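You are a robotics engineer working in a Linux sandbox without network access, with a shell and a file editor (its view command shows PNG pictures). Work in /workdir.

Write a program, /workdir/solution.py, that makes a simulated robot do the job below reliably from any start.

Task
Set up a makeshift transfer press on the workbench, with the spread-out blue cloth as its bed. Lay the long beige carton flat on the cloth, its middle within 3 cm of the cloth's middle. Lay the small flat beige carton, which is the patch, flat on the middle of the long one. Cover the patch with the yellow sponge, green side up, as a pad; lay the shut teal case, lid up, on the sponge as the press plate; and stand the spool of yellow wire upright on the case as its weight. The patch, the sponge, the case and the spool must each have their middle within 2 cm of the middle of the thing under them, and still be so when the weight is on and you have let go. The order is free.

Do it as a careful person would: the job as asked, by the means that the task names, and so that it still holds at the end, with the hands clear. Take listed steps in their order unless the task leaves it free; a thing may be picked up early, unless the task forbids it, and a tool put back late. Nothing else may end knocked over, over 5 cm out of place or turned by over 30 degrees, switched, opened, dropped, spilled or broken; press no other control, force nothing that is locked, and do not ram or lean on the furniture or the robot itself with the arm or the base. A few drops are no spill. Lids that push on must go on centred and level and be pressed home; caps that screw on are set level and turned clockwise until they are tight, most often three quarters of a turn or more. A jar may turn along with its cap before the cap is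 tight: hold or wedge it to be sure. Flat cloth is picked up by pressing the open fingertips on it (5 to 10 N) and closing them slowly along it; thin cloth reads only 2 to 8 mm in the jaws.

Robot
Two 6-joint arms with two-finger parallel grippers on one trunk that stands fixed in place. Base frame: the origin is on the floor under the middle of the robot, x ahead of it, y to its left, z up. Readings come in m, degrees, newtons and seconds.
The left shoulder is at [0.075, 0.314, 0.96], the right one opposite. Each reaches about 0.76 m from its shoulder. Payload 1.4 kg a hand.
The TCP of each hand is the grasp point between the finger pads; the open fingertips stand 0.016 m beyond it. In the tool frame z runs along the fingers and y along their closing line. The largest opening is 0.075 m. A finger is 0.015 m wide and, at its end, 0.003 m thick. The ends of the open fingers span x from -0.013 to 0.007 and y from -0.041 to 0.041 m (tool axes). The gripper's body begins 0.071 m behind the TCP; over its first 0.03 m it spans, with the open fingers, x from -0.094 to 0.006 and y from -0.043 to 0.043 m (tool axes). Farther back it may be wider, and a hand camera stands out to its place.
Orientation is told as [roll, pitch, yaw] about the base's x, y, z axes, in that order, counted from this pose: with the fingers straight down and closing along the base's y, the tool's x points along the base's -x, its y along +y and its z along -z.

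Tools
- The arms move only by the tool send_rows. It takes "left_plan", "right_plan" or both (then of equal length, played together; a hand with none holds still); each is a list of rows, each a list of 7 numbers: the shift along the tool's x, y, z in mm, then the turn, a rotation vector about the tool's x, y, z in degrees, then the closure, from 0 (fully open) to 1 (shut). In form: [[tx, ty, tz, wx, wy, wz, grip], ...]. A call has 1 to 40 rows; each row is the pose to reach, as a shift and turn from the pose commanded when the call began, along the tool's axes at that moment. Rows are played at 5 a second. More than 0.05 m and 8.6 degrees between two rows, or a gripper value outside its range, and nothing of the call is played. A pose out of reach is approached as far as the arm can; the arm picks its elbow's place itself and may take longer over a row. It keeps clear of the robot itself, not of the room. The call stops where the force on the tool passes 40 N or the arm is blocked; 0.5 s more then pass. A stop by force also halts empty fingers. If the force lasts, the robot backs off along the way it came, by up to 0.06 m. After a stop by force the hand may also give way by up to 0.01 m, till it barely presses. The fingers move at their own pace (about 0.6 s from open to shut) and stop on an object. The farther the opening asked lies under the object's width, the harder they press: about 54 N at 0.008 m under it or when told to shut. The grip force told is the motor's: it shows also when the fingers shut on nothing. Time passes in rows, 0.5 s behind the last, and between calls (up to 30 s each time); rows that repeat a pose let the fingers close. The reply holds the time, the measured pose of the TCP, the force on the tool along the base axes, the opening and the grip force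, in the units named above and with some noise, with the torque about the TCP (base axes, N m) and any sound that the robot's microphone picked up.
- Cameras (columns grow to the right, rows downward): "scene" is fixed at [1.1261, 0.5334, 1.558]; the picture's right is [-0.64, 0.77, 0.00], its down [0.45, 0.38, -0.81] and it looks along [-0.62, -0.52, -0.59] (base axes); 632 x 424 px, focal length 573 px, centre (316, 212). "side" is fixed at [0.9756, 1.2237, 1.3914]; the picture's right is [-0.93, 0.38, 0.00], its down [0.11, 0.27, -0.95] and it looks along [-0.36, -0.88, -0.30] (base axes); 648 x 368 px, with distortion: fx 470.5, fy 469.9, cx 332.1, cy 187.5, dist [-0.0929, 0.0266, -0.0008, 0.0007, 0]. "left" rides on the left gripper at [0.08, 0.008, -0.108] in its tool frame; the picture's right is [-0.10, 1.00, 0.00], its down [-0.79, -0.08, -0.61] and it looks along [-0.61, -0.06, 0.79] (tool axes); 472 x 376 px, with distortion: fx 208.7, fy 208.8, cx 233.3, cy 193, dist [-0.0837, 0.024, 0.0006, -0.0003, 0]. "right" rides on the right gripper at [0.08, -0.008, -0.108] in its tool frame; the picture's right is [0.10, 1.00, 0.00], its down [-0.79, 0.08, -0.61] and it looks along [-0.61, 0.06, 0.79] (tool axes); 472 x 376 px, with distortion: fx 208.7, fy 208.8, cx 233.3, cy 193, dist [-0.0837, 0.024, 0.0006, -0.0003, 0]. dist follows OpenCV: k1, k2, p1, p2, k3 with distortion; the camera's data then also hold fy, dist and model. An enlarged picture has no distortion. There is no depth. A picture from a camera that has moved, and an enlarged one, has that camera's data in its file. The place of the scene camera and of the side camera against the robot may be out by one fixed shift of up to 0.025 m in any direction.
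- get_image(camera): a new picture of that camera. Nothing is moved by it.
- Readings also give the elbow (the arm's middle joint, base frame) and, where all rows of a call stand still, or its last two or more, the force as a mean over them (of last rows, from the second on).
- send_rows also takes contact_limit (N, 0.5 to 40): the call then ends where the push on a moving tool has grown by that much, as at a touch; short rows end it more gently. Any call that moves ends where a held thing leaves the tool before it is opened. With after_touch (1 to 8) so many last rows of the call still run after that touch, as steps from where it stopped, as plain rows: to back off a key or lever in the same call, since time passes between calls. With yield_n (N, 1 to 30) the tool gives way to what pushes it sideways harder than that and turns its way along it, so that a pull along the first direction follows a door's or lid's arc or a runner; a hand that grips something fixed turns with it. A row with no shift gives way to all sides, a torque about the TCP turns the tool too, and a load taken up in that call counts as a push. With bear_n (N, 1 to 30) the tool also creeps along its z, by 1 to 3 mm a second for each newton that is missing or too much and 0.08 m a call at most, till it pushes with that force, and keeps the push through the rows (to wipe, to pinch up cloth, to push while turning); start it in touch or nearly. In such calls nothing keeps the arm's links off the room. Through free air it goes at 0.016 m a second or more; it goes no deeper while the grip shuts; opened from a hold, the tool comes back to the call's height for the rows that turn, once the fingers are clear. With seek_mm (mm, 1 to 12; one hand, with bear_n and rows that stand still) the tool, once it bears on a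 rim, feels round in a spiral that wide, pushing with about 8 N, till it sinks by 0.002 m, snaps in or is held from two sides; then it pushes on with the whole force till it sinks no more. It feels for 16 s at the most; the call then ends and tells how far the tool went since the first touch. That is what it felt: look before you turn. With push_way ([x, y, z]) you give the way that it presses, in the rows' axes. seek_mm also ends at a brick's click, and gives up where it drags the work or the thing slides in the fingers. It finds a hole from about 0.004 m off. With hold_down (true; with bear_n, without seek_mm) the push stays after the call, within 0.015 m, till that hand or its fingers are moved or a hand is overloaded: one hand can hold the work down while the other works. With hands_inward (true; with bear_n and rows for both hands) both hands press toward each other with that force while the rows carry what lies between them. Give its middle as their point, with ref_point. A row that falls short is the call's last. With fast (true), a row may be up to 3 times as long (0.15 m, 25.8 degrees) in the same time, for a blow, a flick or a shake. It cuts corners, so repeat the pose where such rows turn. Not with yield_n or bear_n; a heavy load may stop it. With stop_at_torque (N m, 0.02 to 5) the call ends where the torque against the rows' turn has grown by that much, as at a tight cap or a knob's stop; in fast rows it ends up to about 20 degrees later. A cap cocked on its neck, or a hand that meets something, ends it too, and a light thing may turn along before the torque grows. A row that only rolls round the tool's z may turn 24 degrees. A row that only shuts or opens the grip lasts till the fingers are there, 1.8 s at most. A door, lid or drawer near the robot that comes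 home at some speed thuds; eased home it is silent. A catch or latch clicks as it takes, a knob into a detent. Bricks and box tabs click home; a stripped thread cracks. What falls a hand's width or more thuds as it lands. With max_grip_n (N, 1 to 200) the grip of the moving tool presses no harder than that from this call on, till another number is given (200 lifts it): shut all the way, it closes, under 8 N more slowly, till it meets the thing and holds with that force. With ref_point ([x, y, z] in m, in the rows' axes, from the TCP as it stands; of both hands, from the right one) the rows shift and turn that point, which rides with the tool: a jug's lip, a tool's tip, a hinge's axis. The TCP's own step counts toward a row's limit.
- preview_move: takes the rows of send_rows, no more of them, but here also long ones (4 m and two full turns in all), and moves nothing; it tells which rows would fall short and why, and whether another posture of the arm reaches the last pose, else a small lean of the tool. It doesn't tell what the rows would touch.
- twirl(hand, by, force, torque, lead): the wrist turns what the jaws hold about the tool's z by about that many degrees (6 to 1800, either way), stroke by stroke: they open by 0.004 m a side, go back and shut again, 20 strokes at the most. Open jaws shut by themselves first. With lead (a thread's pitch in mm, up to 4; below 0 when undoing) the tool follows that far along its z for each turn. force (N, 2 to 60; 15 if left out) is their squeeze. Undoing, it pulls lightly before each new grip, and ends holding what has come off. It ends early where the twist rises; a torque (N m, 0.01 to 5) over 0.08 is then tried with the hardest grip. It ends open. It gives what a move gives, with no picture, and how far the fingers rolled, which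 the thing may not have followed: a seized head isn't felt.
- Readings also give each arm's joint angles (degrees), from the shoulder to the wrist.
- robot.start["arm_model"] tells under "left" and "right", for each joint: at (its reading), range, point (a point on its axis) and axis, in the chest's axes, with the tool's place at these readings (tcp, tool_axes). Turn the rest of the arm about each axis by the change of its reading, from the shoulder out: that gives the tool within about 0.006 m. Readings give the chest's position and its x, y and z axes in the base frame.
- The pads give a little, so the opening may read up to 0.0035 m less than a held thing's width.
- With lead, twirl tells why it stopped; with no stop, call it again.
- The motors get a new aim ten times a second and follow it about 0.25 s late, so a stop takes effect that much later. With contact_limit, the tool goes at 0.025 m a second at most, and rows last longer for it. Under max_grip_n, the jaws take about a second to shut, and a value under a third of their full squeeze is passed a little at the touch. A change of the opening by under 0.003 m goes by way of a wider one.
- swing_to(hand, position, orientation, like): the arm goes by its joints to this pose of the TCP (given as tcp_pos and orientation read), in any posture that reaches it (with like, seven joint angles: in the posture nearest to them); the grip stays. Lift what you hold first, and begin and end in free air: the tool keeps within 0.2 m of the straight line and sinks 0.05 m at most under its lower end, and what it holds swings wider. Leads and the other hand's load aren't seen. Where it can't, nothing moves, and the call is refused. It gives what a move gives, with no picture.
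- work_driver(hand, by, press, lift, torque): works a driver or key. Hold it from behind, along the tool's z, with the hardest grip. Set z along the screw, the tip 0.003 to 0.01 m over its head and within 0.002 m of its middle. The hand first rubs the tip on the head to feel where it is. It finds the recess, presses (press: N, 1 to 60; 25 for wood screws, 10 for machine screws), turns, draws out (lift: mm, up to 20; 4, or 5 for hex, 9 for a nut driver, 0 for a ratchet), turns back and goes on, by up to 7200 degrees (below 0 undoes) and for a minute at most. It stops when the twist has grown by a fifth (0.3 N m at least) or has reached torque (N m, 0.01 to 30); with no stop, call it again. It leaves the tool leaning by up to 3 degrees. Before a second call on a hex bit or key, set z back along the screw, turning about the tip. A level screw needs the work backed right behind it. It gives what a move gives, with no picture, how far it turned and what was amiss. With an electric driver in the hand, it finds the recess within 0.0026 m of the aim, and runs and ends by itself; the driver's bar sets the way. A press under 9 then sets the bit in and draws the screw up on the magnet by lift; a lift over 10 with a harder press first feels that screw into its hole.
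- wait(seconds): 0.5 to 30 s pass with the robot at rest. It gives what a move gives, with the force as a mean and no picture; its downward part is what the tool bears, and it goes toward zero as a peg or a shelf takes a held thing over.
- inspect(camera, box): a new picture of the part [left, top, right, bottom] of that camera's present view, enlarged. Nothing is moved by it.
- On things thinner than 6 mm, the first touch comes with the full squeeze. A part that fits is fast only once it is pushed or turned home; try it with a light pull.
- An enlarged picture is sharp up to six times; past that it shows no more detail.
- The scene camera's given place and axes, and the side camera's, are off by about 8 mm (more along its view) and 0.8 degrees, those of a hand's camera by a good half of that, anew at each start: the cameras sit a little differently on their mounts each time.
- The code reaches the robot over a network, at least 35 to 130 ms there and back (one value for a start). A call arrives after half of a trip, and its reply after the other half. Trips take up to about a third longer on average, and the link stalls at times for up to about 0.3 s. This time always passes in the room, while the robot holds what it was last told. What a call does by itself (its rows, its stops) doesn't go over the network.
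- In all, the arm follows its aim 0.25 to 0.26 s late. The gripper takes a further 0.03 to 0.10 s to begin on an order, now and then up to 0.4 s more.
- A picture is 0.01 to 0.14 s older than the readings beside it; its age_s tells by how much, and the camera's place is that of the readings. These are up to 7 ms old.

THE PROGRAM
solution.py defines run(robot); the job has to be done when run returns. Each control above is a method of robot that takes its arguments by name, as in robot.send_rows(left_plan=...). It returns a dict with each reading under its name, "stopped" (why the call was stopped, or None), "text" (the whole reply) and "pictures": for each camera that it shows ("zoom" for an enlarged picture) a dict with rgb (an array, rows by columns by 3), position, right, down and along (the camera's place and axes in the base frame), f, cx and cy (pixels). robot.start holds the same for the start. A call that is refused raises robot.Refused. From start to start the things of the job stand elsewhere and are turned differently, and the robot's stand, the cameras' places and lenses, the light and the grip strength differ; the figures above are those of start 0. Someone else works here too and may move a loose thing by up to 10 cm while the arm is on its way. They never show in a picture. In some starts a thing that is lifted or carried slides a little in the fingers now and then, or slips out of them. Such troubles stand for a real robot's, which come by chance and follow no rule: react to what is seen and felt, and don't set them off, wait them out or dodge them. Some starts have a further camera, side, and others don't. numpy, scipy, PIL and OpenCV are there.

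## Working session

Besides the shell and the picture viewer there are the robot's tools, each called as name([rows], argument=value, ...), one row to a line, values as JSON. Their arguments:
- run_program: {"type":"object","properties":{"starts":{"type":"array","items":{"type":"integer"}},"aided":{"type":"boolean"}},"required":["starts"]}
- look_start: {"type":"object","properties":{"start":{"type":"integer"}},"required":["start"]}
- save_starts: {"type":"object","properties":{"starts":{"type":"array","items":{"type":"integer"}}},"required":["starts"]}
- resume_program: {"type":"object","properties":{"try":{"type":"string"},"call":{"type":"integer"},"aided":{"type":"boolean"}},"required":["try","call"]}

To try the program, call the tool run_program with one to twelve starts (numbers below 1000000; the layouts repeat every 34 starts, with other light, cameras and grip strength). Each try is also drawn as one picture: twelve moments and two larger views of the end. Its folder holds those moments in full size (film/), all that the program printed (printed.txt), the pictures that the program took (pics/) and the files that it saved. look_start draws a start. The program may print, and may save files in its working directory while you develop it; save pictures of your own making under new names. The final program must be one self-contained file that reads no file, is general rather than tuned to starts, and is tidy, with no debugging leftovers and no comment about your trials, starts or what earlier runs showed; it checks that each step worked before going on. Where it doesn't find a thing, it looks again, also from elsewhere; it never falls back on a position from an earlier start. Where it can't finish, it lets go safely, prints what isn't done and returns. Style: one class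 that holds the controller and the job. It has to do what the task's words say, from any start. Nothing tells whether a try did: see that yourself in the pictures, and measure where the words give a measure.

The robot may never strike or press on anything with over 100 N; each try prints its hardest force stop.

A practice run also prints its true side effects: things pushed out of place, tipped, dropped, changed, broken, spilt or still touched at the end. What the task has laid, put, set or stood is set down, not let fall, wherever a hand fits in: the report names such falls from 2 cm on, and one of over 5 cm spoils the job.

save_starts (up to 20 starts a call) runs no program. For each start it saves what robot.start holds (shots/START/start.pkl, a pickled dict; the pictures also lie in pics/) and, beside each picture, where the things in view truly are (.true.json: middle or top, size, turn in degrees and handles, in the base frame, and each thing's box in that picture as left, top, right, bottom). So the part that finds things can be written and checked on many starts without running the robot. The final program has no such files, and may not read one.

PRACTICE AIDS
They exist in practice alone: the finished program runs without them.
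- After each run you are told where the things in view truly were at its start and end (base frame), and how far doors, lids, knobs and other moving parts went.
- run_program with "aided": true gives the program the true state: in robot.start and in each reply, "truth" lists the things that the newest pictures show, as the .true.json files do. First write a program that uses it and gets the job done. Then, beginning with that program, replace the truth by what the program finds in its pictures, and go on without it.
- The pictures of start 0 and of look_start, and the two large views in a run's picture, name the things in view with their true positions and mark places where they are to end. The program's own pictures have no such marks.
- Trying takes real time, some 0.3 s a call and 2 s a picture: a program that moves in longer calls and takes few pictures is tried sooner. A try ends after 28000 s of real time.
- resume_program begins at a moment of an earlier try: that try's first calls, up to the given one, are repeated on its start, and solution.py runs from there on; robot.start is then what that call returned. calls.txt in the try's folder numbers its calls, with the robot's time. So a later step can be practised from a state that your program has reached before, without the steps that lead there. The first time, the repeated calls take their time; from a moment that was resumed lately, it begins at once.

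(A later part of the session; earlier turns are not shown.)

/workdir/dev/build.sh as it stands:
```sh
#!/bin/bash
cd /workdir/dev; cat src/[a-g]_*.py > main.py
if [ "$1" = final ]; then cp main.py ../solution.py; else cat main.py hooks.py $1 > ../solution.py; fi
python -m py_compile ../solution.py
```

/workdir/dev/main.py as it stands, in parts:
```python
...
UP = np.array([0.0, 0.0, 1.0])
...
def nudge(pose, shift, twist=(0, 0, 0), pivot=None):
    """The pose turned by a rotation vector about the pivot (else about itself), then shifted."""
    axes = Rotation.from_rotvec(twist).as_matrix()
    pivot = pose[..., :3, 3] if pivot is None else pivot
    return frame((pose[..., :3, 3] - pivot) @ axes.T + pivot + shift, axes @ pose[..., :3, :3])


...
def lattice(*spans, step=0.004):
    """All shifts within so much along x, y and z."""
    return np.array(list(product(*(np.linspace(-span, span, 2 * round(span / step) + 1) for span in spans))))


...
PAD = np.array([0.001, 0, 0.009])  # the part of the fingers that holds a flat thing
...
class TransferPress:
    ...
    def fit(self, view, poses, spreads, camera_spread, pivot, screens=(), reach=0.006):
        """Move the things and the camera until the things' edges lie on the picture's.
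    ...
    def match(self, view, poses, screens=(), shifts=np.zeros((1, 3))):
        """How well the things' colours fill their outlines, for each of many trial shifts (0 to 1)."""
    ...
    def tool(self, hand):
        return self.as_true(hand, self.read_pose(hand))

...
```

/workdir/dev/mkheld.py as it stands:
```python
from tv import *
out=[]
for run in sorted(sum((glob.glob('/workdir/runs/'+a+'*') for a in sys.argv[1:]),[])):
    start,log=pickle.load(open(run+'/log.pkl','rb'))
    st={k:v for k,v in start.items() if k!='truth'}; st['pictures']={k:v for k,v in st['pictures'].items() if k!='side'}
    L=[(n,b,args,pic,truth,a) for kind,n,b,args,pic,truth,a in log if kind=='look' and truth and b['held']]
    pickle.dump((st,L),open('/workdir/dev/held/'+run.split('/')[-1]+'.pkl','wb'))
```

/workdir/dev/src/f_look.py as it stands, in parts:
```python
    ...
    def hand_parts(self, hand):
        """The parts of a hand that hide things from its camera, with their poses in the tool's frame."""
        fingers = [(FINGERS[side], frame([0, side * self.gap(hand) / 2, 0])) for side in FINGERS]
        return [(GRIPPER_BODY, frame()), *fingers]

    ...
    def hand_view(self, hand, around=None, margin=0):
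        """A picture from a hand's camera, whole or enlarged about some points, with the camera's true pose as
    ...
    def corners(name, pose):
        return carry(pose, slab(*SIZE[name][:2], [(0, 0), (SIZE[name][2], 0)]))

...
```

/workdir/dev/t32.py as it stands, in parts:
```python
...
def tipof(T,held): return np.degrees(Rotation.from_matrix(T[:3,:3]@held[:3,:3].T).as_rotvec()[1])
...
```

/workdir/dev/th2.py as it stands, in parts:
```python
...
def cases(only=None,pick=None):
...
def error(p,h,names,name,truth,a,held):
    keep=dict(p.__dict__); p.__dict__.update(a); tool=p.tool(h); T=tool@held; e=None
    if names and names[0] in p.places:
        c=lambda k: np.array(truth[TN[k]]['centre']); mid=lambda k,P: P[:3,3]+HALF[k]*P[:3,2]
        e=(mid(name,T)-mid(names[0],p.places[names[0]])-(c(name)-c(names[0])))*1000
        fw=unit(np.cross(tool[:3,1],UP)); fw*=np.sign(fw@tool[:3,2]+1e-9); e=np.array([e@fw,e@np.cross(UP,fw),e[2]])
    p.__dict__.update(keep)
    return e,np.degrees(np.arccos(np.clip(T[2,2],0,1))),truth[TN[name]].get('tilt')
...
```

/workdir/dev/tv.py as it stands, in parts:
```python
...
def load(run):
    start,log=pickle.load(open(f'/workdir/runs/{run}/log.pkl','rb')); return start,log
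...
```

```bash
cd /workdir/dev; python mkheld.py 073; cat > t39.py <<'E'
from th2 import *
from t32 import tipof
R=[]
for tag,p,h,names,name,truth,a in cases('long carton'):
    held=p.held[h][1]; v=p.hand_view(h,p.corners(name,p.tool(h)@held),20); view=SimpleNamespace(**vars(v)|{'pose':v.mount}); screens=p.hand_parts(h)
    shifts,guesses=lattice(.028,0,.028),[held]
    for tip in range(-16,9,4):
        t=nudge(held,0,np.radians([0,tip,0]),PAD); sc=p.match(view,{name:t},screens,shifts)-4*np.linalg.norm(shifts,axis=1); guesses.append(nudge(t,shifts[sc.argmax()]))
    out=[]
    for g in guesses:
        moved,found=p.fit(view,{name:g},{name:[.004,.001,.004,0,.015,0]},[0]*6,UP,screens)
        _,_,tipping,sliding=np.linalg.norm(moved[name]-held,axis=0); m=p.match(view,moved,screens)[0]
        e,tilt,tt=error(p,h,names,name,truth,a,moved[name])
        out.append((found[name]+m,tipping,min(10*sliding,.22)+100*abs(moved[name][1,3]),tipof(moved[name],held),tilt,tt or 0,found[name],sliding*1000))
    R.append((tag,np.array(out)))
pickle.dump(R,open('/tmp/tipsL.pkl','wb'))
E
time python t39.py; cat > t40.py <<'E'
import pickle,numpy as np
R=pickle.load(open('/tmp/tipsL.pkl','rb')); print(len(R))
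for c in (0.6,1.25,2):
    bad=[];tips=[];E=[]
    for tag,o in R:
        tot=o[:,0]-np.minimum(c*o[:,1],.3)-o[:,2]
        k=np.argmax(tot); E.append(o[k,4]-o[k,5])
        if abs(o[k,3])>3: tips.append(f'{tag}({o[k,3]:+.0f} est{o[k,4]:.0f} true{o[k,5]:.0f} s{o[k,0]:.2f}/{o[0,0]:.2f})')
        elif abs(o[k,4]-o[k,5])>3.5: bad.append(f'{tag}(est{o[k,4]:.0f} true{o[k,5]:.0f} s{o[k,0]:.2f})')
    print(c,np.sqrt(np.mean(np.square(E))).round(2),'TIPS',' '.join(tips),'\n    MISSED',' '.join(bad))
E
python t40.py
```

```text
447
0.6 2.13 TIPS 032_24:29(+3 est4 true5 s1.69/1.65) 032_24:33(+8 est7 true7 s1.82/1.06) 032_49:43(+4 est5 true2 s1.54/1.25) 032_49:46(+4 est4 true1 s1.53/1.35) 033_201:27(+4 est5 true1 s1.49/1.37) 033_203:30(+4 est4 true0 s1.47/1.23) 033_203:33(+4 est4 true1 s1.55/1.40) 033_205:37(+4 est4 true1 s1.85/1.76) 033_205:41(+4 est4 true1 s1.77/1.48) 033_209:45(+4 est5 true6 s1.79/1.60) 033_209:48(+4 est4 true5 s1.68/1.22) 033_212:29(+4 est4 true2 s1.62/0.85) 036_213:57(+4 est4 true4 s1.80/1.40) 036_213:60(+4 est4 true4 s1.72/1.37) 036_220:38(+5 est6 true6 s1.78/1.15) 036_220:41(+5 est4 true5 s1.74/1.13) 036_222:52(+4 est4 true5 s1.84/1.44) 036_230:89(+8 est8 true3 s1.87/1.71) 036_235:27(+3 est4 true1 s1.60/1.39) 036_235:30(+3 est3 true0 s1.57/1.45) 036_240:30(+4 est6 true2 s1.85/1.75) 037_213:52(+4 est5 true1 s1.82/1.36) 037_213:55(+4 est4 true1 s1.80/1.40) 037_77:31(+4 est4 true1 s1.82/1.67) 037_77:34(+4 est4 true1 s1.79/1.60) 037_94:34(+4 est4 true0 s1.81/1.48) 037_94:37(+4 est4 true0 s1.77/1.46) 043_1000:66(+8 est8 true1 s1.64/1.27) 043_1000:69(+8 est7 true1 s1.62/1.31) 043_1004:50(+4 est4 true1 s1.76/1.51) 043_1004:54(+4 est4 true2 s1.69/1.33) 043_1006:33(+8 est8 true9 s1.43/0.52) 044_220:34(+3 est4 true4 s1.81/1.18) 044_220:38(+3 est3 true4 s1.81/1.81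) 044_221:72(+8 est9 true2 s1.80/1.56) 044_221:76(+8 est8 true1 s1.77/1.46) 044_94:35(+8 est8 true1 s1.68/0.59) 046_300:41(+4 est7 true1 s1.46/1.35) 046_300:45(+4 est4 true2 s1.57/1.42) 046_301:45(+4 est4 true1 s1.84/1.73) 046_301:49(+4 est4 true1 s1.80/1.66) 046_303:30(+8 est8 true0 s1.72/1.35) 046_305:29(+8 est8 true0 s1.69/1.34) 046_307:33(+4 est5 true1 s1.77/1.60) 046_307:36(+4 est4 true1 s1.83/1.70) 046_311:42(+8 est9 true1 s1.69/1.51) 047_315:56(+4 est4 true1 s1.76/1.67) 047_316:95(-5 est5 true5 s1.32/1.15) 047_316:98(-5 est5 true5 s1.33/1.18) 047_321:49(+8 est8 true2 s1.83/1.69) 052_2001:47(+4 est4 true3 s1.77/1.01) 052_2001:51(+4 est4 true3 s1.73/1.50) 052_2007:31(+4 est5 true1 s1.86/1.75) 052_2007:34(+4 est4 true1 s1.82/1.46) 052_2011:46(+8 est9 true1 s1.60/1.33) 058_2013:32(+4 est4 true5 s1.84/1.17) 058_2013:35(+4 est4 true4 s1.80/1.18) 058_2015:29(+4 est3 true1 s1.78/1.59) 058_2015:32(+4 est4 true1 s1.73/1.56) 058_2021:44(+5 est6 true2 s1.51/1.32) 058_2021:47(+5 est5 true1 s1.45/1.26) 059_2024:44(+3 est3 true1 s1.62/1.38) 059_2024:48(+3 est3 true1 s1.63/1.38) 059_2028:93(+4 est5 true1 s1.79/1.64) 059_2028:96(+4 est4 true1 s1.83/1.64) 059_2030:30(+4 est4 true1 s1.51/1.43) 059_2033:31(+4 est5 true0 s1.49/1.37) 063_2035:52(+4 est5 true1 s1.78/1.68) 063_2035:55(+4 est4 true0 s1.72/1.61) 063_2037:30(+8 est9 true5 s1.82/1.17) 063_2037:33(+8 est8 true4 s1.77/1.06) 063_2041:28(+4 est4 true2 s1.82/1.62) 063_2041:31(+4 est4 true2 s1.77/1.50) 064_2042:27(+4 est4 true1 s1.84/1.75) 064_2045:40(+8 est8 true0 s1.67/1.36) 064_2045:45(+4 est4 true0 s1.58/1.44) 064_2048:27(+5 est5 true2 s1.58/1.36) 064_2048:31(+5 est5 true2 s1.60/1.48) 064_2049:37(+4 est4 true3 s1.75/1.46) 064_2049:41(+4 est4 true2 s1.66/1.39) 064_2050:74(+8 est9 true4 s1.78/1.59) 064_2053:29(+4 est4 true5 s1.71/1.15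) 064_2053:32(+3 est4 true4 s1.73/1.15) 065_2055:53(+5 est5 true1 s1.45/1.18) 065_2055:56(+5 est5 true1 s1.48/1.33) 065_2057:49(+8 est9 true1 s1.81/1.54) 065_2057:53(+4 est4 true1 s1.70/1.49) 065_2060:57(+8 est9 true1 s1.60/1.45) 065_2062:65(+4 est4 true1 s1.82/1.71) 065_2062:69(+4 est4 true0 s1.84/1.68) 065_2063:28(+3 est4 true1 s1.54/1.39) 065_2063:31(+3 est3 true1 s1.57/1.46) 073_2069:48(+4 est4 true1 s1.59/1.35) 073_2069:52(+4 est4 true1 s1.65/1.39) 073_2072:38(+4 est5 true6 s1.60/1.15) 073_2072:42(+4 est4 true5 s1.69/1.20) 073_2073:31(+5 est6 true2 s1.63/1.40) 073_2073:34(+5 est5 true1 s1.57/1.41) 073_2076:32(+8 est8 true10 s1.84/1.43) 073_2077:33(+7 est8 true9 s1.80/1.11) 073_2077:39(+7 est6 true7 s1.80/1.11) 
    MISSED 033_204:34(est0 true4 s1.80) 033_206:83(est2 true6 s1.71) 033_206:87(est0 true4 s1.74) 036_222:48(est1 true6 s1.76) 043_1092:35(est0 true4 s1.60) 044_1058:34(est0 true4 s1.69) 044_38:36(est0 true4 s1.56) 052_2010:36(est0 true4 s1.64) 073_2066:35(est0 true5 s1.70) 073_2066:38(est0 true5 s1.86)
1.25 1.89 TIPS 032_24:29(+3 est4 true5 s1.69/1.65) 032_24:33(+8 est7 true7 s1.82/1.06) 032_49:43(+4 est5 true2 s1.54/1.25) 032_49:46(+4 est4 true1 s1.53/1.35) 033_203:30(+4 est4 true0 s1.47/1.23) 033_203:33(+4 est4 true1 s1.55/1.40) 033_205:41(+4 est4 true1 s1.77/1.48) 033_209:45(+4 est5 true6 s1.79/1.60) 033_209:48(+4 est4 true5 s1.68/1.22) 033_212:29(+4 est4 true2 s1.62/0.85) 036_213:57(+4 est4 true4 s1.80/1.40) 036_213:60(+4 est4 true4 s1.72/1.37) 036_220:38(+5 est6 true6 s1.78/1.15) 036_220:41(+5 est4 true5 s1.74/1.13) 036_235:27(+3 est4 true1 s1.60/1.39) 036_235:30(+3 est3 true0 s1.57/1.45) 037_213:52(+4 est5 true1 s1.82/1.36) 037_213:55(+4 est4 true1 s1.80/1.40) 037_77:31(+4 est4 true1 s1.82/1.67) 037_77:34(+4 est4 true1 s1.79/1.60) 037_94:34(+4 est4 true0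 s1.81/1.48) 037_94:37(+4 est4 true0 s1.77/1.46) 043_1000:66(+8 est8 true1 s1.64/1.27) 043_1004:50(+4 est4 true1 s1.76/1.51) 043_1004:54(+4 est4 true2 s1.69/1.33) 043_1006:33(+8 est8 true9 s1.43/0.52) 044_220:34(+3 est4 true4 s1.81/1.18) 044_220:38(+3 est3 true4 s1.81/1.81) 044_221:72(+8 est9 true2 s1.80/1.56) 044_221:76(+8 est8 true1 s1.77/1.46) 046_301:45(+4 est4 true1 s1.84/1.73) 046_301:49(+4 est4 true1 s1.80/1.66) 046_303:30(+8 est8 true0 s1.72/1.35) 046_307:33(+4 est5 true1 s1.77/1.60) 046_307:36(+4 est4 true1 s1.83/1.70) 046_311:42(+8 est9 true1 s1.69/1.51) 047_316:95(-5 est5 true5 s1.32/1.15) 052_2001:47(+4 est4 true3 s1.77/1.01) 052_2001:51(+4 est4 true3 s1.73/1.50) 052_2007:31(+4 est5 true1 s1.86/1.75) 052_2007:34(+4 est4 true1 s1.82/1.46) 052_2011:46(+8 est9 true1 s1.60/1.33) 058_2013:32(+4 est4 true5 s1.84/1.17) 058_2013:35(+4 est4 true4 s1.80/1.18) 058_2015:29(+4 est3 true1 s1.78/1.59) 058_2015:32(+4 est4 true1 s1.73/1.56) 058_2021:44(+5 est6 true2 s1.51/1.32) 058_2021:47(+5 est5 true1 s1.45/1.26) 059_2024:44(+3 est3 true1 s1.62/1.38) 059_2024:48(+3 est3 true1 s1.63/1.38) 059_2028:93(+4 est5 true1 s1.79/1.64) 059_2028:96(+4 est4 true1 s1.83/1.64) 063_2035:52(+4 est5 true1 s1.78/1.68) 063_2035:55(+4 est4 true0 s1.72/1.61) 063_2037:30(+8 est9 true5 s1.82/1.17) 063_2037:33(+8 est8 true4 s1.77/1.06) 063_2041:28(+4 est4 true2 s1.82/1.62) 063_2041:31(+4 est4 true2 s1.77/1.50) 064_2042:27(+4 est4 true1 s1.84/1.75) 064_2045:40(+4 est4 true0 s1.54/1.36) 064_2045:45(+4 est4 true0 s1.58/1.44) 064_2048:27(+5 est5 true2 s1.58/1.36) 064_2053:29(+4 est4 true5 s1.71/1.15) 064_2053:32(+3 est4 true4 s1.73/1.15) 065_2055:53(+5 est5 true1 s1.45/1.18) 065_2057:49(+8 est9 true1 s1.81/1.54) 065_2057:53(+4 est4 true1 s1.70/1.49) 065_2062:65(+4 est4 true1 s1.82/1.71) 065_2062:69(+4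 est4 true0 s1.84/1.68) 065_2063:28(+3 est4 true1 s1.54/1.39) 073_2069:48(+4 est4 true1 s1.59/1.35) 073_2069:52(+4 est4 true1 s1.65/1.39) 073_2072:38(+4 est5 true6 s1.60/1.15) 073_2072:42(+4 est4 true5 s1.69/1.20) 073_2073:31(+5 est6 true2 s1.63/1.40) 073_2073:34(+5 est5 true1 s1.57/1.41) 073_2076:32(+8 est8 true10 s1.84/1.43) 073_2077:33(+7 est8 true9 s1.80/1.11) 073_2077:39(+7 est6 true7 s1.80/1.11) 
    MISSED 033_204:34(est0 true4 s1.80) 033_206:83(est2 true6 s1.72) 033_206:87(est0 true4 s1.74) 036_222:48(est1 true6 s1.76) 036_222:52(est0 true5 s1.73) 043_1092:35(est0 true4 s1.60) 044_1058:34(est0 true4 s1.69) 044_38:36(est0 true4 s1.56) 047_316:98(est0 true5 s1.18) 052_2010:36(est0 true4 s1.64) 073_2066:35(est0 true5 s1.70) 073_2066:38(est0 true5 s1.86)
2 1.6 TIPS 032_24:29(+3 est4 true5 s1.69/1.65) 032_24:33(+8 est7 true7 s1.82/1.06) 032_49:43(+4 est5 true2 s1.54/1.25) 033_203:30(+4 est4 true0 s1.47/1.23) 033_205:41(+4 est4 true1 s1.77/1.48) 033_209:45(+4 est5 true6 s1.79/1.60) 033_209:48(+4 est4 true5 s1.68/1.22) 033_212:29(+4 est4 true2 s1.62/0.85) 036_213:57(+4 est4 true4 s1.80/1.40) 036_213:60(+4 est4 true4 s1.72/1.37) 036_220:38(+5 est6 true6 s1.78/1.15) 036_220:41(+5 est4 true5 s1.74/1.13) 036_235:27(+3 est4 true1 s1.60/1.39) 037_213:52(+4 est5 true1 s1.82/1.36) 037_213:55(+4 est4 true1 s1.80/1.40) 037_94:34(+4 est4 true0 s1.81/1.48) 037_94:37(+4 est4 true0 s1.77/1.46) 043_1000:66(+8 est8 true1 s1.64/1.27) 043_1004:50(+4 est4 true1 s1.76/1.51) 043_1004:54(+4 est4 true2 s1.69/1.33) 043_1006:33(+8 est8 true9 s1.43/0.52) 044_220:34(+3 est4 true4 s1.81/1.18) 044_220:38(+3 est3 true4 s1.81/1.81) 044_221:76(+8 est8 true1 s1.77/1.46) 046_307:33(+4 est5 true1 s1.77/1.60) 047_316:95(-5 est5 true5 s1.32/1.15) 052_2001:47(+4 est4 true3 s1.77/1.01) 052_2001:51(+4 est4 true3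 s1.73/1.50) 052_2007:31(+4 est5 true1 s1.86/1.75) 052_2007:34(+4 est4 true1 s1.82/1.46) 058_2013:32(+4 est4 true5 s1.84/1.17) 058_2013:35(+4 est4 true4 s1.80/1.18) 058_2015:29(+4 est3 true1 s1.78/1.59) 058_2021:44(+5 est6 true2 s1.51/1.32) 059_2024:44(+3 est3 true1 s1.62/1.38) 059_2024:48(+3 est3 true1 s1.63/1.38) 059_2028:96(+4 est4 true1 s1.83/1.64) 063_2035:55(+4 est4 true0 s1.72/1.61) 063_2037:30(+8 est9 true5 s1.82/1.17) 063_2037:33(+8 est8 true4 s1.77/1.06) 063_2041:28(+4 est4 true2 s1.82/1.62) 063_2041:31(+4 est4 true2 s1.77/1.50) 064_2045:40(+4 est4 true0 s1.54/1.36) 064_2048:27(+5 est5 true2 s1.58/1.36) 064_2053:29(+4 est4 true5 s1.71/1.15) 064_2053:32(+3 est4 true4 s1.73/1.15) 065_2055:53(+5 est5 true1 s1.45/1.18) 065_2057:53(+4 est4 true1 s1.70/1.49) 065_2062:69(+4 est4 true0 s1.84/1.68) 065_2063:28(+3 est4 true1 s1.54/1.39) 073_2069:48(+4 est4 true1 s1.59/1.35) 073_2069:52(+4 est4 true1 s1.65/1.39) 073_2072:38(+4 est5 true6 s1.60/1.15) 073_2072:42(+4 est4 true5 s1.69/1.20) 073_2073:31(+5 est6 true2 s1.63/1.40) 073_2076:32(+4 est4 true10 s1.71/1.43) 073_2077:33(+7 est8 true9 s1.80/1.11) 073_2077:39(+7 est6 true7 s1.80/1.11) 
    MISSED 033_204:34(est0 true4 s1.80) 033_206:83(est2 true6 s1.72) 033_206:87(est0 true4 s1.74) 036_222:48(est1 true6 s1.76) 036_222:52(est0 true5 s1.73) 043_1092:35(est0 true4 s1.60) 044_1058:34(est0 true4 s1.69) 044_38:36(est0 true4 s1.56) 047_316:98(est0 true5 s1.18) 052_2010:36(est0 true4 s1.64) 073_2066:35(est0 true5 s1.70) 073_2066:38(est0 true5 s1.86)
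real	2m40.333s
user	2m38.072s
sys	0m1.070s
```

```bash
cd /workdir/dev; grep -n "survey\|RAISED\|== " ../runs/043_start1024/verbose.txt | sed 's/  */ /g' | cut -c1-150 | head -40
```

```text
5:[14] survey [541.7 -45.7] [0.526, -0.067, 0.903] []
11:[14] == move ['long carton'] clock 10.3 real 17
12:[14] == pick ['long carton'] clock 10.3 real 17
28:[29] == put ['left', True] clock 42.4 real 43
42:[47] survey [541.9 -46. ] [0.526, -0.067, 0.903] ['long carton']
48:[47] == move ['patch'] clock 69.1 real 83
49:[47] == pick ['patch'] clock 69.1 real 83
57:[53] pick RAISED Setback('the patch is not where it was')
58:[53] move RAISED Setback('the patch is not where it was')
60:[63] survey [541.9 -45.9] [0.526, -0.067, 0.903] ['long carton']
66:[63] == move ['patch'] clock 82.4 real 101
67:[63] == pick ['patch'] clock 82.4 real 101
79:[73] == put ['left', True] clock 101.8 real 117
97:[93] survey [541.9 -46. ] [0.526, -0.067, 0.903] ['long carton', 'patch']
103:[93] == move ['sponge'] clock 132.9 real 156
104:[93] == pick ['sponge'] clock 132.9 real 156
121:[111] == put ['right', True] clock 162.9 real 197
142:[128] survey [540.1 -49.1] [0.526, -0.067, 0.903] ['long carton', 'patch', 'sponge']
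148:[128] == move ['case'] clock 187.5 real 262
149:[128] == pick ['case'] clock 187.5 real 262
161:[137] == put ['right', True] clock 205.9 real 283
185:[157] survey [540.3 -47.4] [0.526, -0.067, 0.903] ['long carton', 'patch', 'sponge']
190:[157] == look_around [] clock 232.2 real 352
192:[162] == move ['sponge', False] clock 237.8 real 358
193:[162] == pick ['sponge'] clock 237.8 real 358
209:[171] == put ['right', False] clock 255.3 real 394
224:[192] survey [540.6 -46.5] [0.526, -0.065, 0.903] ['long carton', 'patch']
230:[192] == move ['patch'] clock 282.5 real 502
231:[192] == pick ['patch'] clock 282.5 real 502
244:[201] pick RAISED Setback('the fingers did not get a good hold of the patch')
245:[201] move RAISED Setback('the fingers did not get a good hold of the patch')
249:[208] survey [540.4 -48.7] [0.526, -0.065, 0.903] ['long carton', 'patch']
255:[208] == move ['patch'] clock 311.1 real 536
256:[208] == pick ['patch'] clock 311.1 real 536
269:[218] pick RAISED Setback('the fingers did not get a good hold of the patch')
270:[218] move RAISED Setback('the fingers did not get a good hold of the patch')
274:[225] survey [540. -47.8] [0.526, -0.065, 0.903] ['long carton', 'patch']
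280:[225] == move ['patch'] clock 341.8 real 566
281:[225] == move ['case', False] clock 341.8 real 566
282:[225] == pick ['case'] clock 341.8 real 566
```

run_program(starts=[2078,2079,2080,2081,2082,2083,2084,2085,2086,2087,2088,2089], aided=true)

```text
start 2078: the program ran to its end; ended at 300 s after 173 calls; force stops 0; side effects: none; picture: runs/074_start2078/film.png
truly, at the start (base frame, m): test leads carton middle [0.609, 0.317, 0.908], turned 135.0 degrees; microfibre cloth middle [0.526, -0.067, 0.903], its own corners [[0.762, -0.049, 0.903], [0.515, 0.16, 0.904], [0.301, -0.082, 0.903], [0.547, -0.291, 0.905]], 100% lying open; bits carton middle [0.443, 0.201, 0.906], turned -168.0 degrees; sponge middle [0.676, -0.315, 0.916]; teal bit case middle [0.349, 0.073, 0.908], turned 135.0 degrees; small yellow wire spool middle [0.806, -0.133, 0.92], turned 143.0 degrees; bit case lid middle [0.349, 0.073, 0.921], turned 135.0 degrees; right steel bench drawer middle [0.64, 0.167, 0.778], slid to 0.0 (shut 0.0, open 0.415); pliers middle [0.771, 0.295, 0.908], turned 165.0 degrees
truly, at the end (base frame, m): test leads carton middle [0.521, -0.066, 0.913], turned 49.0 degrees; microfibre cloth middle [0.526, -0.067, 0.903], its own corners [[0.762, -0.049, 0.903], [0.515, 0.16, 0.904], [0.301, -0.082, 0.903], [0.547, -0.291, 0.905]], 100% lying open; bits carton middle [0.52, -0.066, 0.927], turned 139.0 degrees; sponge middle [0.522, -0.062, 0.949]; teal bit case middle [0.522, -0.066, 0.972], turned 120.0 degrees; small yellow wire spool middle [0.513, -0.063, 1.01], turned 160.0 degrees; bit case lid middle [0.522, -0.066, 0.985], turned 120.0 degrees
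truly, parts that move: right steel bench drawer slides from 0 (shut) to 415 (open) mm: 0 at the start, 0 to 0 on the way, 0 at the end; parts scale tare button slides from 0 (shut) to 2 (open) mm: -0 at the start, -0 to -0 on the way, -0 at the end
The press is set up.

start 2079: the program ran to its end; ended at 340 s after 196 calls; force stops 0; side effects: none; picture: runs/074_start2079/film.png
truly, at the start (base frame, m): test leads carton middle [0.83, 0.187, 0.908], turned 90.0 degrees; microfibre cloth middle [0.574, -0.069, 0.903], its own corners [[0.754, -0.224, 0.903], [0.727, 0.099, 0.904], [0.405, 0.079, 0.903], [0.431, -0.243, 0.905]], 100% lying open; bits carton middle [0.646, 0.122, 0.906], turned -90.0 degrees; sponge middle [0.559, -0.344, 0.916]; teal bit case middle [0.572, 0.155, 0.908], turned 90.0 degrees; small yellow wire spool middle [0.75, -0.33, 0.92], turned 97.0 degrees; bit case lid middle [0.572, 0.155, 0.921], turned 90.0 degrees
truly, at the end (base frame, m): test leads carton middle [0.582, -0.071, 0.913], turned 57.0 degrees; microfibre cloth middle [0.574, -0.069, 0.903], its own corners [[0.754, -0.224, 0.903], [0.727, 0.099, 0.904], [0.405, 0.079, 0.903], [0.431, -0.243, 0.905]], 100% lying open; bits carton middle [0.58, -0.072, 0.927], turned -126.0 degrees; sponge middle [0.583, -0.068, 0.948]; teal bit case middle [0.581, -0.073, 0.972], turned 56.0 degrees; small yellow wire spool middle [0.58, -0.068, 1.01], turned 126.0 degrees; bit case lid middle [0.581, -0.073, 0.985], turned 56.0 degrees
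truly, parts that move: right steel bench drawer slides from 0 (shut) to 415 (open) mm: 0 at the start, 0 to 0 on the way, 0 at the end
Looking again: the case slipped out of the fingers
The press is set up.

start 2080: the program ran to its end; ended at 264 s after 162 calls; force stops 0; side effects: none; picture: runs/074_start2080/film.png
truly, at the start (base frame, m): test leads carton middle [0.708, 0.165, 0.908], turned 90.0 degrees; microfibre cloth middle [0.474, -0.069, 0.903], its own corners [[0.654, -0.224, 0.903], [0.627, 0.099, 0.904], [0.305, 0.079, 0.903], [0.331, -0.243, 0.905]], 100% lying open; bits carton middle [0.692, 0.084, 0.906], turned 98.0 degrees; sponge middle [0.568, -0.377, 0.916]; teal bit case middle [0.49, 0.155, 0.908], turned 90.0 degrees; small yellow wire spool middle [0.706, -0.321, 0.92], turned -97.0 degrees; bit case lid middle [0.49, 0.155, 0.921], turned 90.0 degrees
truly, at the end (base frame, m): test leads carton middle [0.479, -0.062, 0.913], turned 50.0 degrees; microfibre cloth middle [0.474, -0.069, 0.903], its own corners [[0.654, -0.224, 0.903], [0.627, 0.099, 0.904], [0.305, 0.079, 0.903], [0.331, -0.243, 0.905]], 100% lying open; bits carton middle [0.481, -0.064, 0.927], turned 49.0 degrees; sponge middle [0.484, -0.061, 0.948]; teal bit case middle [0.482, -0.064, 0.972], turned 49.0 degrees; small yellow wire spool middle [0.488, -0.059, 1.01], turned -75.0 degrees; bit case lid middle [0.482, -0.064, 0.985], turned 49.0 degrees
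truly, parts that move: right steel bench drawer slides from 0 (shut) to 415 (open) mm: 0 at the start, 0 to 0 on the way, 0 at the end
The press is set up.

start 2081: the program ran to its end; ended at 308 s after 175 calls; force stops 0; side effects: none; picture: runs/074_start2081/film.png
truly, at the start (base frame, m): test leads carton middle [0.667, 0.19, 0.908], turned 90.0 degrees; microfibre cloth middle [0.524, -0.069, 0.903], its own corners [[0.704, -0.224, 0.903], [0.677, 0.099, 0.904], [0.355, 0.079, 0.903], [0.381, -0.243, 0.905]], 100% lying open; bits carton middle [0.5, 0.195, 0.906], turned 152.0 degrees; sponge middle [0.576, -0.392, 0.916]; teal bit case middle [0.427, 0.155, 0.908], turned 90.0 degrees; small yellow wire spool middle [0.649, -0.3, 0.92], turned -113.0 degrees; bit case lid middle [0.427, 0.155, 0.921], turned 90.0 degrees
truly, at the end (base frame, m): test leads carton middle [0.525, -0.064, 0.913], turned 54.0 degrees; microfibre cloth middle [0.524, -0.069, 0.903], its own corners [[0.704, -0.224, 0.903], [0.677, 0.099, 0.904], [0.355, 0.079, 0.903], [0.381, -0.243, 0.905]], 100% lying open; bits carton middle [0.526, -0.065, 0.927], turned 144.0 degrees; sponge middle [0.526, -0.061, 0.949]; teal bit case middle [0.524, -0.064, 0.972], turned 54.0 degrees; small yellow wire spool middle [0.529, -0.061, 1.01], turned -87.0 degrees; bit case lid middle [0.524, -0.064, 0.985], turned 54.0 degrees
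truly, parts that move: right steel bench drawer slides from 0 (shut) to 415 (open) mm: 0 at the start, 0 to 0 on the way, 0 at the end
Looking again: the long carton is not where it was
The press is set up.

start 2082: the program ran to its end; ended at 242 s after 161 calls; force stops 0; side effects: none; picture: runs/074_start2082/film.png
truly, at the start (base frame, m): test leads carton middle [0.671, 0.162, 0.908], turned 90.0 degrees; microfibre cloth middle [0.474, -0.069, 0.903], its own corners [[0.654, -0.224, 0.903], [0.627, 0.099, 0.904], [0.305, 0.079, 0.903], [0.331, -0.243, 0.905]], 100% lying open; bits carton middle [0.511, 0.136, 0.906], turned -115.0 degrees; sponge middle [0.445, -0.386, 0.916]; teal bit case middle [0.419, 0.155, 0.908], turned 90.0 degrees; small yellow wire spool middle [0.575, -0.285, 0.92], turned -149.0 degrees; bit case lid middle [0.419, 0.155, 0.921], turned 90.0 degrees
truly, at the end (base frame, m): test leads carton middle [0.47, -0.076, 0.913], turned 49.0 degrees; microfibre cloth middle [0.474, -0.069, 0.903], its own corners [[0.654, -0.224, 0.903], [0.627, 0.099, 0.904], [0.305, 0.079, 0.903], [0.331, -0.243, 0.905]], 100% lying open; bits carton middle [0.474, -0.078, 0.927], turned -132.0 degrees; sponge middle [0.475, -0.077, 0.948]; teal bit case middle [0.472, -0.079, 0.972], turned 48.0 degrees; small yellow wire spool middle [0.477, -0.074, 1.01], turned -117.0 degrees; bit case lid middle [0.472, -0.079, 0.985], turned 48.0 degrees
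truly, parts that move: right steel bench drawer slides from 0 (shut) to 415 (open) mm: 0 at the start, 0 to 0 on the way, 0 at the end
The press is set up.

start 2083: the program ran to its end; ended at 276 s after 158 calls; force stops 0; side effects: none; picture: runs/074_start2083/film.png
truly, at the start (base frame, m): test leads carton middle [0.758, -0.146, 0.908], turned 90.0 degrees; microfibre cloth middle [0.474, -0.369, 0.903], its own corners [[0.654, -0.524, 0.903], [0.627, -0.201, 0.904], [0.305, -0.221, 0.903], [0.331, -0.543, 0.905]], 100% lying open; bits carton middle [0.543, -0.17, 0.906], turned -28.0 degrees; sponge middle [0.503, -0.675, 0.916]; teal bit case middle [0.447, -0.145, 0.908], turned 90.0 degrees; small yellow wire spool middle [0.662, -0.707, 0.92], turned 59.0 degrees; bit case lid middle [0.447, -0.145, 0.921], turned 90.0 degrees
truly, at the end (base frame, m): test leads carton middle [0.481, -0.375, 0.913], turned 82.0 degrees; microfibre cloth middle [0.474, -0.369, 0.903], its own corners [[0.654, -0.524, 0.903], [0.627, -0.201, 0.904], [0.305, -0.221, 0.903], [0.331, -0.543, 0.905]], 100% lying open; bits carton middle [0.483, -0.376, 0.927], turned -96.0 degrees; sponge middle [0.483, -0.372, 0.948]; teal bit case middle [0.485, -0.374, 0.972], turned 82.0 degrees; small yellow wire spool middle [0.484, -0.372, 1.01], turned 81.0 degrees; bit case lid middle [0.485, -0.374, 0.985], turned 82.0 degrees
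truly, parts that move: right steel bench drawer slides from 0 (shut) to 415 (open) mm: 0 at the start, 0 to 0 on the way, 0 at the end
The press is set up.

start 2084: the program ran to its end; ended at 382 s after 222 calls; force stops 0; side effects: none; picture: runs/074_start2084/film.png
truly, at the start (base frame, m): test leads carton middle [0.825, 0.184, 0.908], turned 90.0 degrees; microfibre cloth middle [0.574, -0.069, 0.903], its own corners [[0.754, -0.224, 0.903], [0.727, 0.099, 0.904], [0.405, 0.079, 0.903], [0.431, -0.243, 0.905]], 100% lying open; bits carton middle [0.683, 0.195, 0.906], turned 78.0 degrees; sponge middle [0.515, -0.321, 0.916]; teal bit case middle [0.576, 0.155, 0.908], turned 90.0 degrees; small yellow wire spool middle [0.82, -0.225, 0.92], turned -174.0 degrees; bit case lid middle [0.576, 0.155, 0.921], turned 90.0 degrees
truly, at the end (base frame, m): test leads carton middle [0.574, -0.057, 0.913], turned 54.0 degrees; microfibre cloth middle [0.574, -0.069, 0.903], its own corners [[0.753, -0.223, 0.903], [0.727, 0.099, 0.904], [0.405, 0.079, 0.903], [0.431, -0.243, 0.905]], 100% lying open; bits carton middle [0.575, -0.056, 0.927], turned 28.0 degrees; sponge middle [0.577, -0.054, 0.948]; teal bit case middle [0.58, -0.058, 0.972], turned 55.0 degrees; small yellow wire spool middle [0.578, -0.051, 1.01], turned -146.0 degrees; bit case lid middle [0.58, -0.058, 0.985], turned 55.0 degrees
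truly, parts that move: right steel bench drawer slides from 0 (shut) to 415 (open) mm: 0 at the start, 0 to 0 on the way, 0 at the end
The press is set up.

start 2085: the program ran to its end; ended at 266 s after 169 calls; force stops 0; side effects: none; picture: runs/074_start2085/film.png
truly, at the start (base frame, m): test leads carton middle [0.668, 0.135, 0.908], turned 90.0 degrees; microfibre cloth middle [0.474, -0.069, 0.903], its own corners [[0.654, -0.224, 0.903], [0.627, 0.099, 0.904], [0.305, 0.079, 0.903], [0.331, -0.243, 0.905]], 100% lying open; bits carton middle [0.536, 0.132, 0.906], turned 45.0 degrees; sponge middle [0.414, -0.314, 0.916]; teal bit case middle [0.453, 0.155, 0.908], turned 90.0 degrees; small yellow wire spool middle [0.75, -0.354, 0.92], turned -23.0 degrees; bit case lid middle [0.453, 0.155, 0.921], turned 90.0 degrees
truly, at the end (base frame, m): test leads carton middle [0.479, -0.064, 0.913], turned 49.0 degrees; microfibre cloth middle [0.474, -0.069, 0.903], its own corners [[0.654, -0.224, 0.903], [0.627, 0.099, 0.904], [0.305, 0.079, 0.903], [0.331, -0.243, 0.905]], 100% lying open; bits carton middle [0.479, -0.064, 0.927], turned 49.0 degrees; sponge middle [0.481, -0.059, 0.948]; teal bit case middle [0.48, -0.063, 0.972], turned 49.0 degrees; small yellow wire spool middle [0.478, -0.06, 1.01], turned 15.0 degrees; bit case lid middle [0.48, -0.063, 0.985], turned 49.0 degrees
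truly, parts that move: right steel bench drawer slides from 0 (shut) to 415 (open) mm: 0 at the start, 0 to 0 on the way, 0 at the end
The press is set up.

start 2086: the program ran to its end; ended at 256 s after 154 calls; force stops 0; side effects: none; picture: runs/074_start2086/film.png
truly, at the start (base frame, m): test leads carton middle [0.671, 0.139, 0.908], turned 90.0 degrees; microfibre cloth middle [0.474, -0.069, 0.903], its own corners [[0.654, -0.224, 0.903], [0.627, 0.099, 0.904], [0.305, 0.079, 0.903], [0.331, -0.243, 0.905]], 100% lying open; bits carton middle [0.532, 0.129, 0.906], turned 163.0 degrees; sponge middle [0.381, -0.353, 0.916]; teal bit case middle [0.438, 0.155, 0.908], turned 90.0 degrees; small yellow wire spool middle [0.69, -0.316, 0.92], turned -95.0 degrees; bit case lid middle [0.438, 0.155, 0.921], turned 90.0 degrees; right steel bench drawer middle [0.721, 0.016, 0.778], slid to 0.0 (shut 0.0, open 0.415)
truly, at the end (base frame, m): test leads carton middle [0.469, -0.068, 0.913], turned 47.0 degrees; microfibre cloth middle [0.475, -0.069, 0.903], its own corners [[0.653, -0.223, 0.903], [0.628, 0.099, 0.904], [0.307, 0.08, 0.903], [0.331, -0.243, 0.905]], 100% lying open; bits carton middle [0.468, -0.07, 0.927], turned 136.0 degrees; sponge middle [0.467, -0.069, 0.948]; teal bit case middle [0.466, -0.07, 0.972], turned 46.0 degrees; small yellow wire spool middle [0.47, -0.068, 1.01], turned -62.0 degrees; bit case lid middle [0.466, -0.07, 0.985], turned 46.0 degrees
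truly, parts that move: right steel bench drawer slides from 0 (shut) to 415 (open) mm: 0 at the start, 0 to 0 on the way, 0 at the end
The press is set up.

start 2087: the program ran to its end; ended at 259 s after 163 calls; force stops 0; side effects: none; picture: runs/074_start2087/film.png
truly, at the start (base frame, m): test leads carton middle [0.694, 0.196, 0.908], turned 90.0 degrees; microfibre cloth middle [0.574, -0.069, 0.903], its own corners [[0.754, -0.224, 0.903], [0.727, 0.099, 0.904], [0.405, 0.079, 0.903], [0.431, -0.243, 0.905]], 100% lying open; bits carton middle [0.572, 0.138, 0.906], turned 141.0 degrees; sponge middle [0.51, -0.316, 0.916]; teal bit case middle [0.484, 0.155, 0.908], turned 90.0 degrees; small yellow wire spool middle [0.708, -0.325, 0.92], turned -30.0 degrees; bit case lid middle [0.484, 0.155, 0.921], turned 90.0 degrees
truly, at the end (base frame, m): test leads carton middle [0.571, -0.067, 0.913], turned 58.0 degrees; microfibre cloth middle [0.574, -0.069, 0.903], its own corners [[0.754, -0.224, 0.903], [0.727, 0.099, 0.904], [0.405, 0.079, 0.903], [0.431, -0.243, 0.905]], 100% lying open; bits carton middle [0.576, -0.071, 0.927], turned 146.0 degrees; sponge middle [0.579, -0.068, 0.948]; teal bit case middle [0.578, -0.071, 0.972], turned 56.0 degrees; small yellow wire spool middle [0.576, -0.068, 1.01], turned 3.0 degrees; bit case lid middle [0.578, -0.071, 0.985], turned 56.0 degrees
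truly, parts that move: right steel bench drawer slides from 0 (shut) to 415 (open) mm: 0 at the start, 0 to 0 on the way, 0 at the end
The press is set up.

start 2088: the program ran to its end; ended at 253 s after 170 calls; force stops 0; side effects: none; picture: runs/074_start2088/film.png
truly, at the start (base frame, m): test leads carton middle [0.769, 0.167, 0.908], turned 90.0 degrees; microfibre cloth middle [0.474, -0.069, 0.903], its own corners [[0.654, -0.224, 0.903], [0.627, 0.099, 0.904], [0.305, 0.079, 0.903], [0.331, -0.243, 0.905]], 100% lying open; bits carton middle [0.519, 0.129, 0.906], turned -43.0 degrees; sponge middle [0.381, -0.292, 0.916]; teal bit case middle [0.414, 0.155, 0.908], turned 90.0 degrees; small yellow wire spool middle [0.679, -0.322, 0.92], turned 134.0 degrees; bit case lid middle [0.414, 0.155, 0.921], turned 90.0 degrees
truly, at the end (base frame, m): test leads carton middle [0.471, -0.075, 0.913], turned 50.0 degrees; microfibre cloth middle [0.474, -0.069, 0.903], its own corners [[0.654, -0.224, 0.903], [0.627, 0.099, 0.904], [0.305, 0.079, 0.903], [0.331, -0.243, 0.905]], 100% lying open; bits carton middle [0.473, -0.077, 0.927], turned -61.0 degrees; sponge middle [0.474, -0.075, 0.948]; teal bit case middle [0.469, -0.078, 0.972], turned 49.0 degrees; small yellow wire spool middle [0.474, -0.076, 1.01], turned 167.0 degrees; bit case lid middle [0.469, -0.078, 0.985], turned 49.0 degrees
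truly, parts that move: right steel bench drawer slides from 0 (shut) to 415 (open) mm: 0 at the start, 0 to 0 on the way, 0 at the end
The press is set up.

start 2089: the program ran to its end; ended at 311 s after 188 calls; force stops 0; side effects: none; picture: runs/074_start2089/film.png
truly, at the start (base frame, m): test leads carton middle [0.806, 0.189, 0.908], turned 90.0 degrees; microfibre cloth middle [0.524, -0.069, 0.903], its own corners [[0.704, -0.224, 0.903], [0.677, 0.099, 0.904], [0.355, 0.079, 0.903], [0.381, -0.243, 0.905]], 100% lying open; bits carton middle [0.57, 0.187, 0.906], turned -77.0 degrees; sponge middle [0.445, -0.384, 0.916]; teal bit case middle [0.497, 0.155, 0.908], turned 90.0 degrees; small yellow wire spool middle [0.647, -0.394, 0.92], turned -23.0 degrees; bit case lid middle [0.497, 0.155, 0.921], turned 90.0 degrees
truly, at the end (base frame, m): test leads carton middle [0.527, -0.065, 0.913], turned 56.0 degrees; microfibre cloth middle [0.524, -0.069, 0.903], its own corners [[0.704, -0.224, 0.903], [0.677, 0.099, 0.904], [0.355, 0.079, 0.903], [0.381, -0.243, 0.905]], 100% lying open; bits carton middle [0.524, -0.062, 0.927], turned -124.0 degrees; sponge middle [0.527, -0.059, 0.948]; teal bit case middle [0.526, -0.062, 0.972], turned 57.0 degrees; small yellow wire spool middle [0.527, -0.06, 1.01], turned 53.0 degrees; bit case lid middle [0.526, -0.062, 0.985], turned 57.0 degrees
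truly, parts that move: right steel bench drawer slides from 0 (shut) to 415 (open) mm: 0 at the start, 0 to 0 on the way, 0 at the end
The press is set up.
```

```bash
cd /workdir/dev; ./build.sh final; cp ../solution.py final_075.py; diff final_066.py ../solution.py; wc -l ../solution.py; awk 'length>120' ../solution.py | wc -l; grep -n "open(\|pickle\|truth\|import " ../solution.py; python -m pyflakes ../solution.py 2>&1 | head; grep -n "print(" ../solution.py
```

```text
526,528c526,528
<         down at the goal, level if at all possible, and its cost."""
<         level = np.linalg.inv(held)[:, None]
<         veer, dip = np.array(list(product((0, -10, 10, -20, 20, -32, 32, -45, 45), (0, -4, 4, -9, 9)))).T
---
>         down at the goal, level if at all possible, and its cost.  Set down aslant, it would rock the pile."""
>         level, dips = np.linalg.inv(held)[:, None], (0, -3, 3) if goal[2] > CLOTH_TOP else (0, -4, 4, -9, 9)
>         veer, dip = np.array(list(product((0, -10, 10, -20, 20, -32, 32, -45, 45), dips))).T
1128c1128
<         for tip in (0, -7, 7, -14, 14) if name == CASE else (0,):
---
>         for tip in range(-35, 8, 7) if name == CASE else (0,):
1136c1136
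<             doubt = 0.8 * tipping + min(10 * sliding, 0.22) + 100 * abs(moved[name][1, 3])
---
>             doubt = min(1.25 * tipping, 0.3) + min(10 * sliding, 0.22) + 100 * abs(moved[name][1, 3])
1383 ../solution.py
0
7:from collections import Counter
8:from contextlib import suppress
9:from itertools import product
10:from types import SimpleNamespace
12:import cv2
13:import numpy as np
14:from scipy.spatial import ConvexHull
15:from scipy.spatial.transform import Rotation
python3.13: No module named pyflakes
1365:                print(f"Looking again: {setback}")
1374:            print("The press is set up.")
1379:            print(f"Not done, since {impasse}. Not in place: {', '.join(LAYERS[self.sound_layers():])}.")
```

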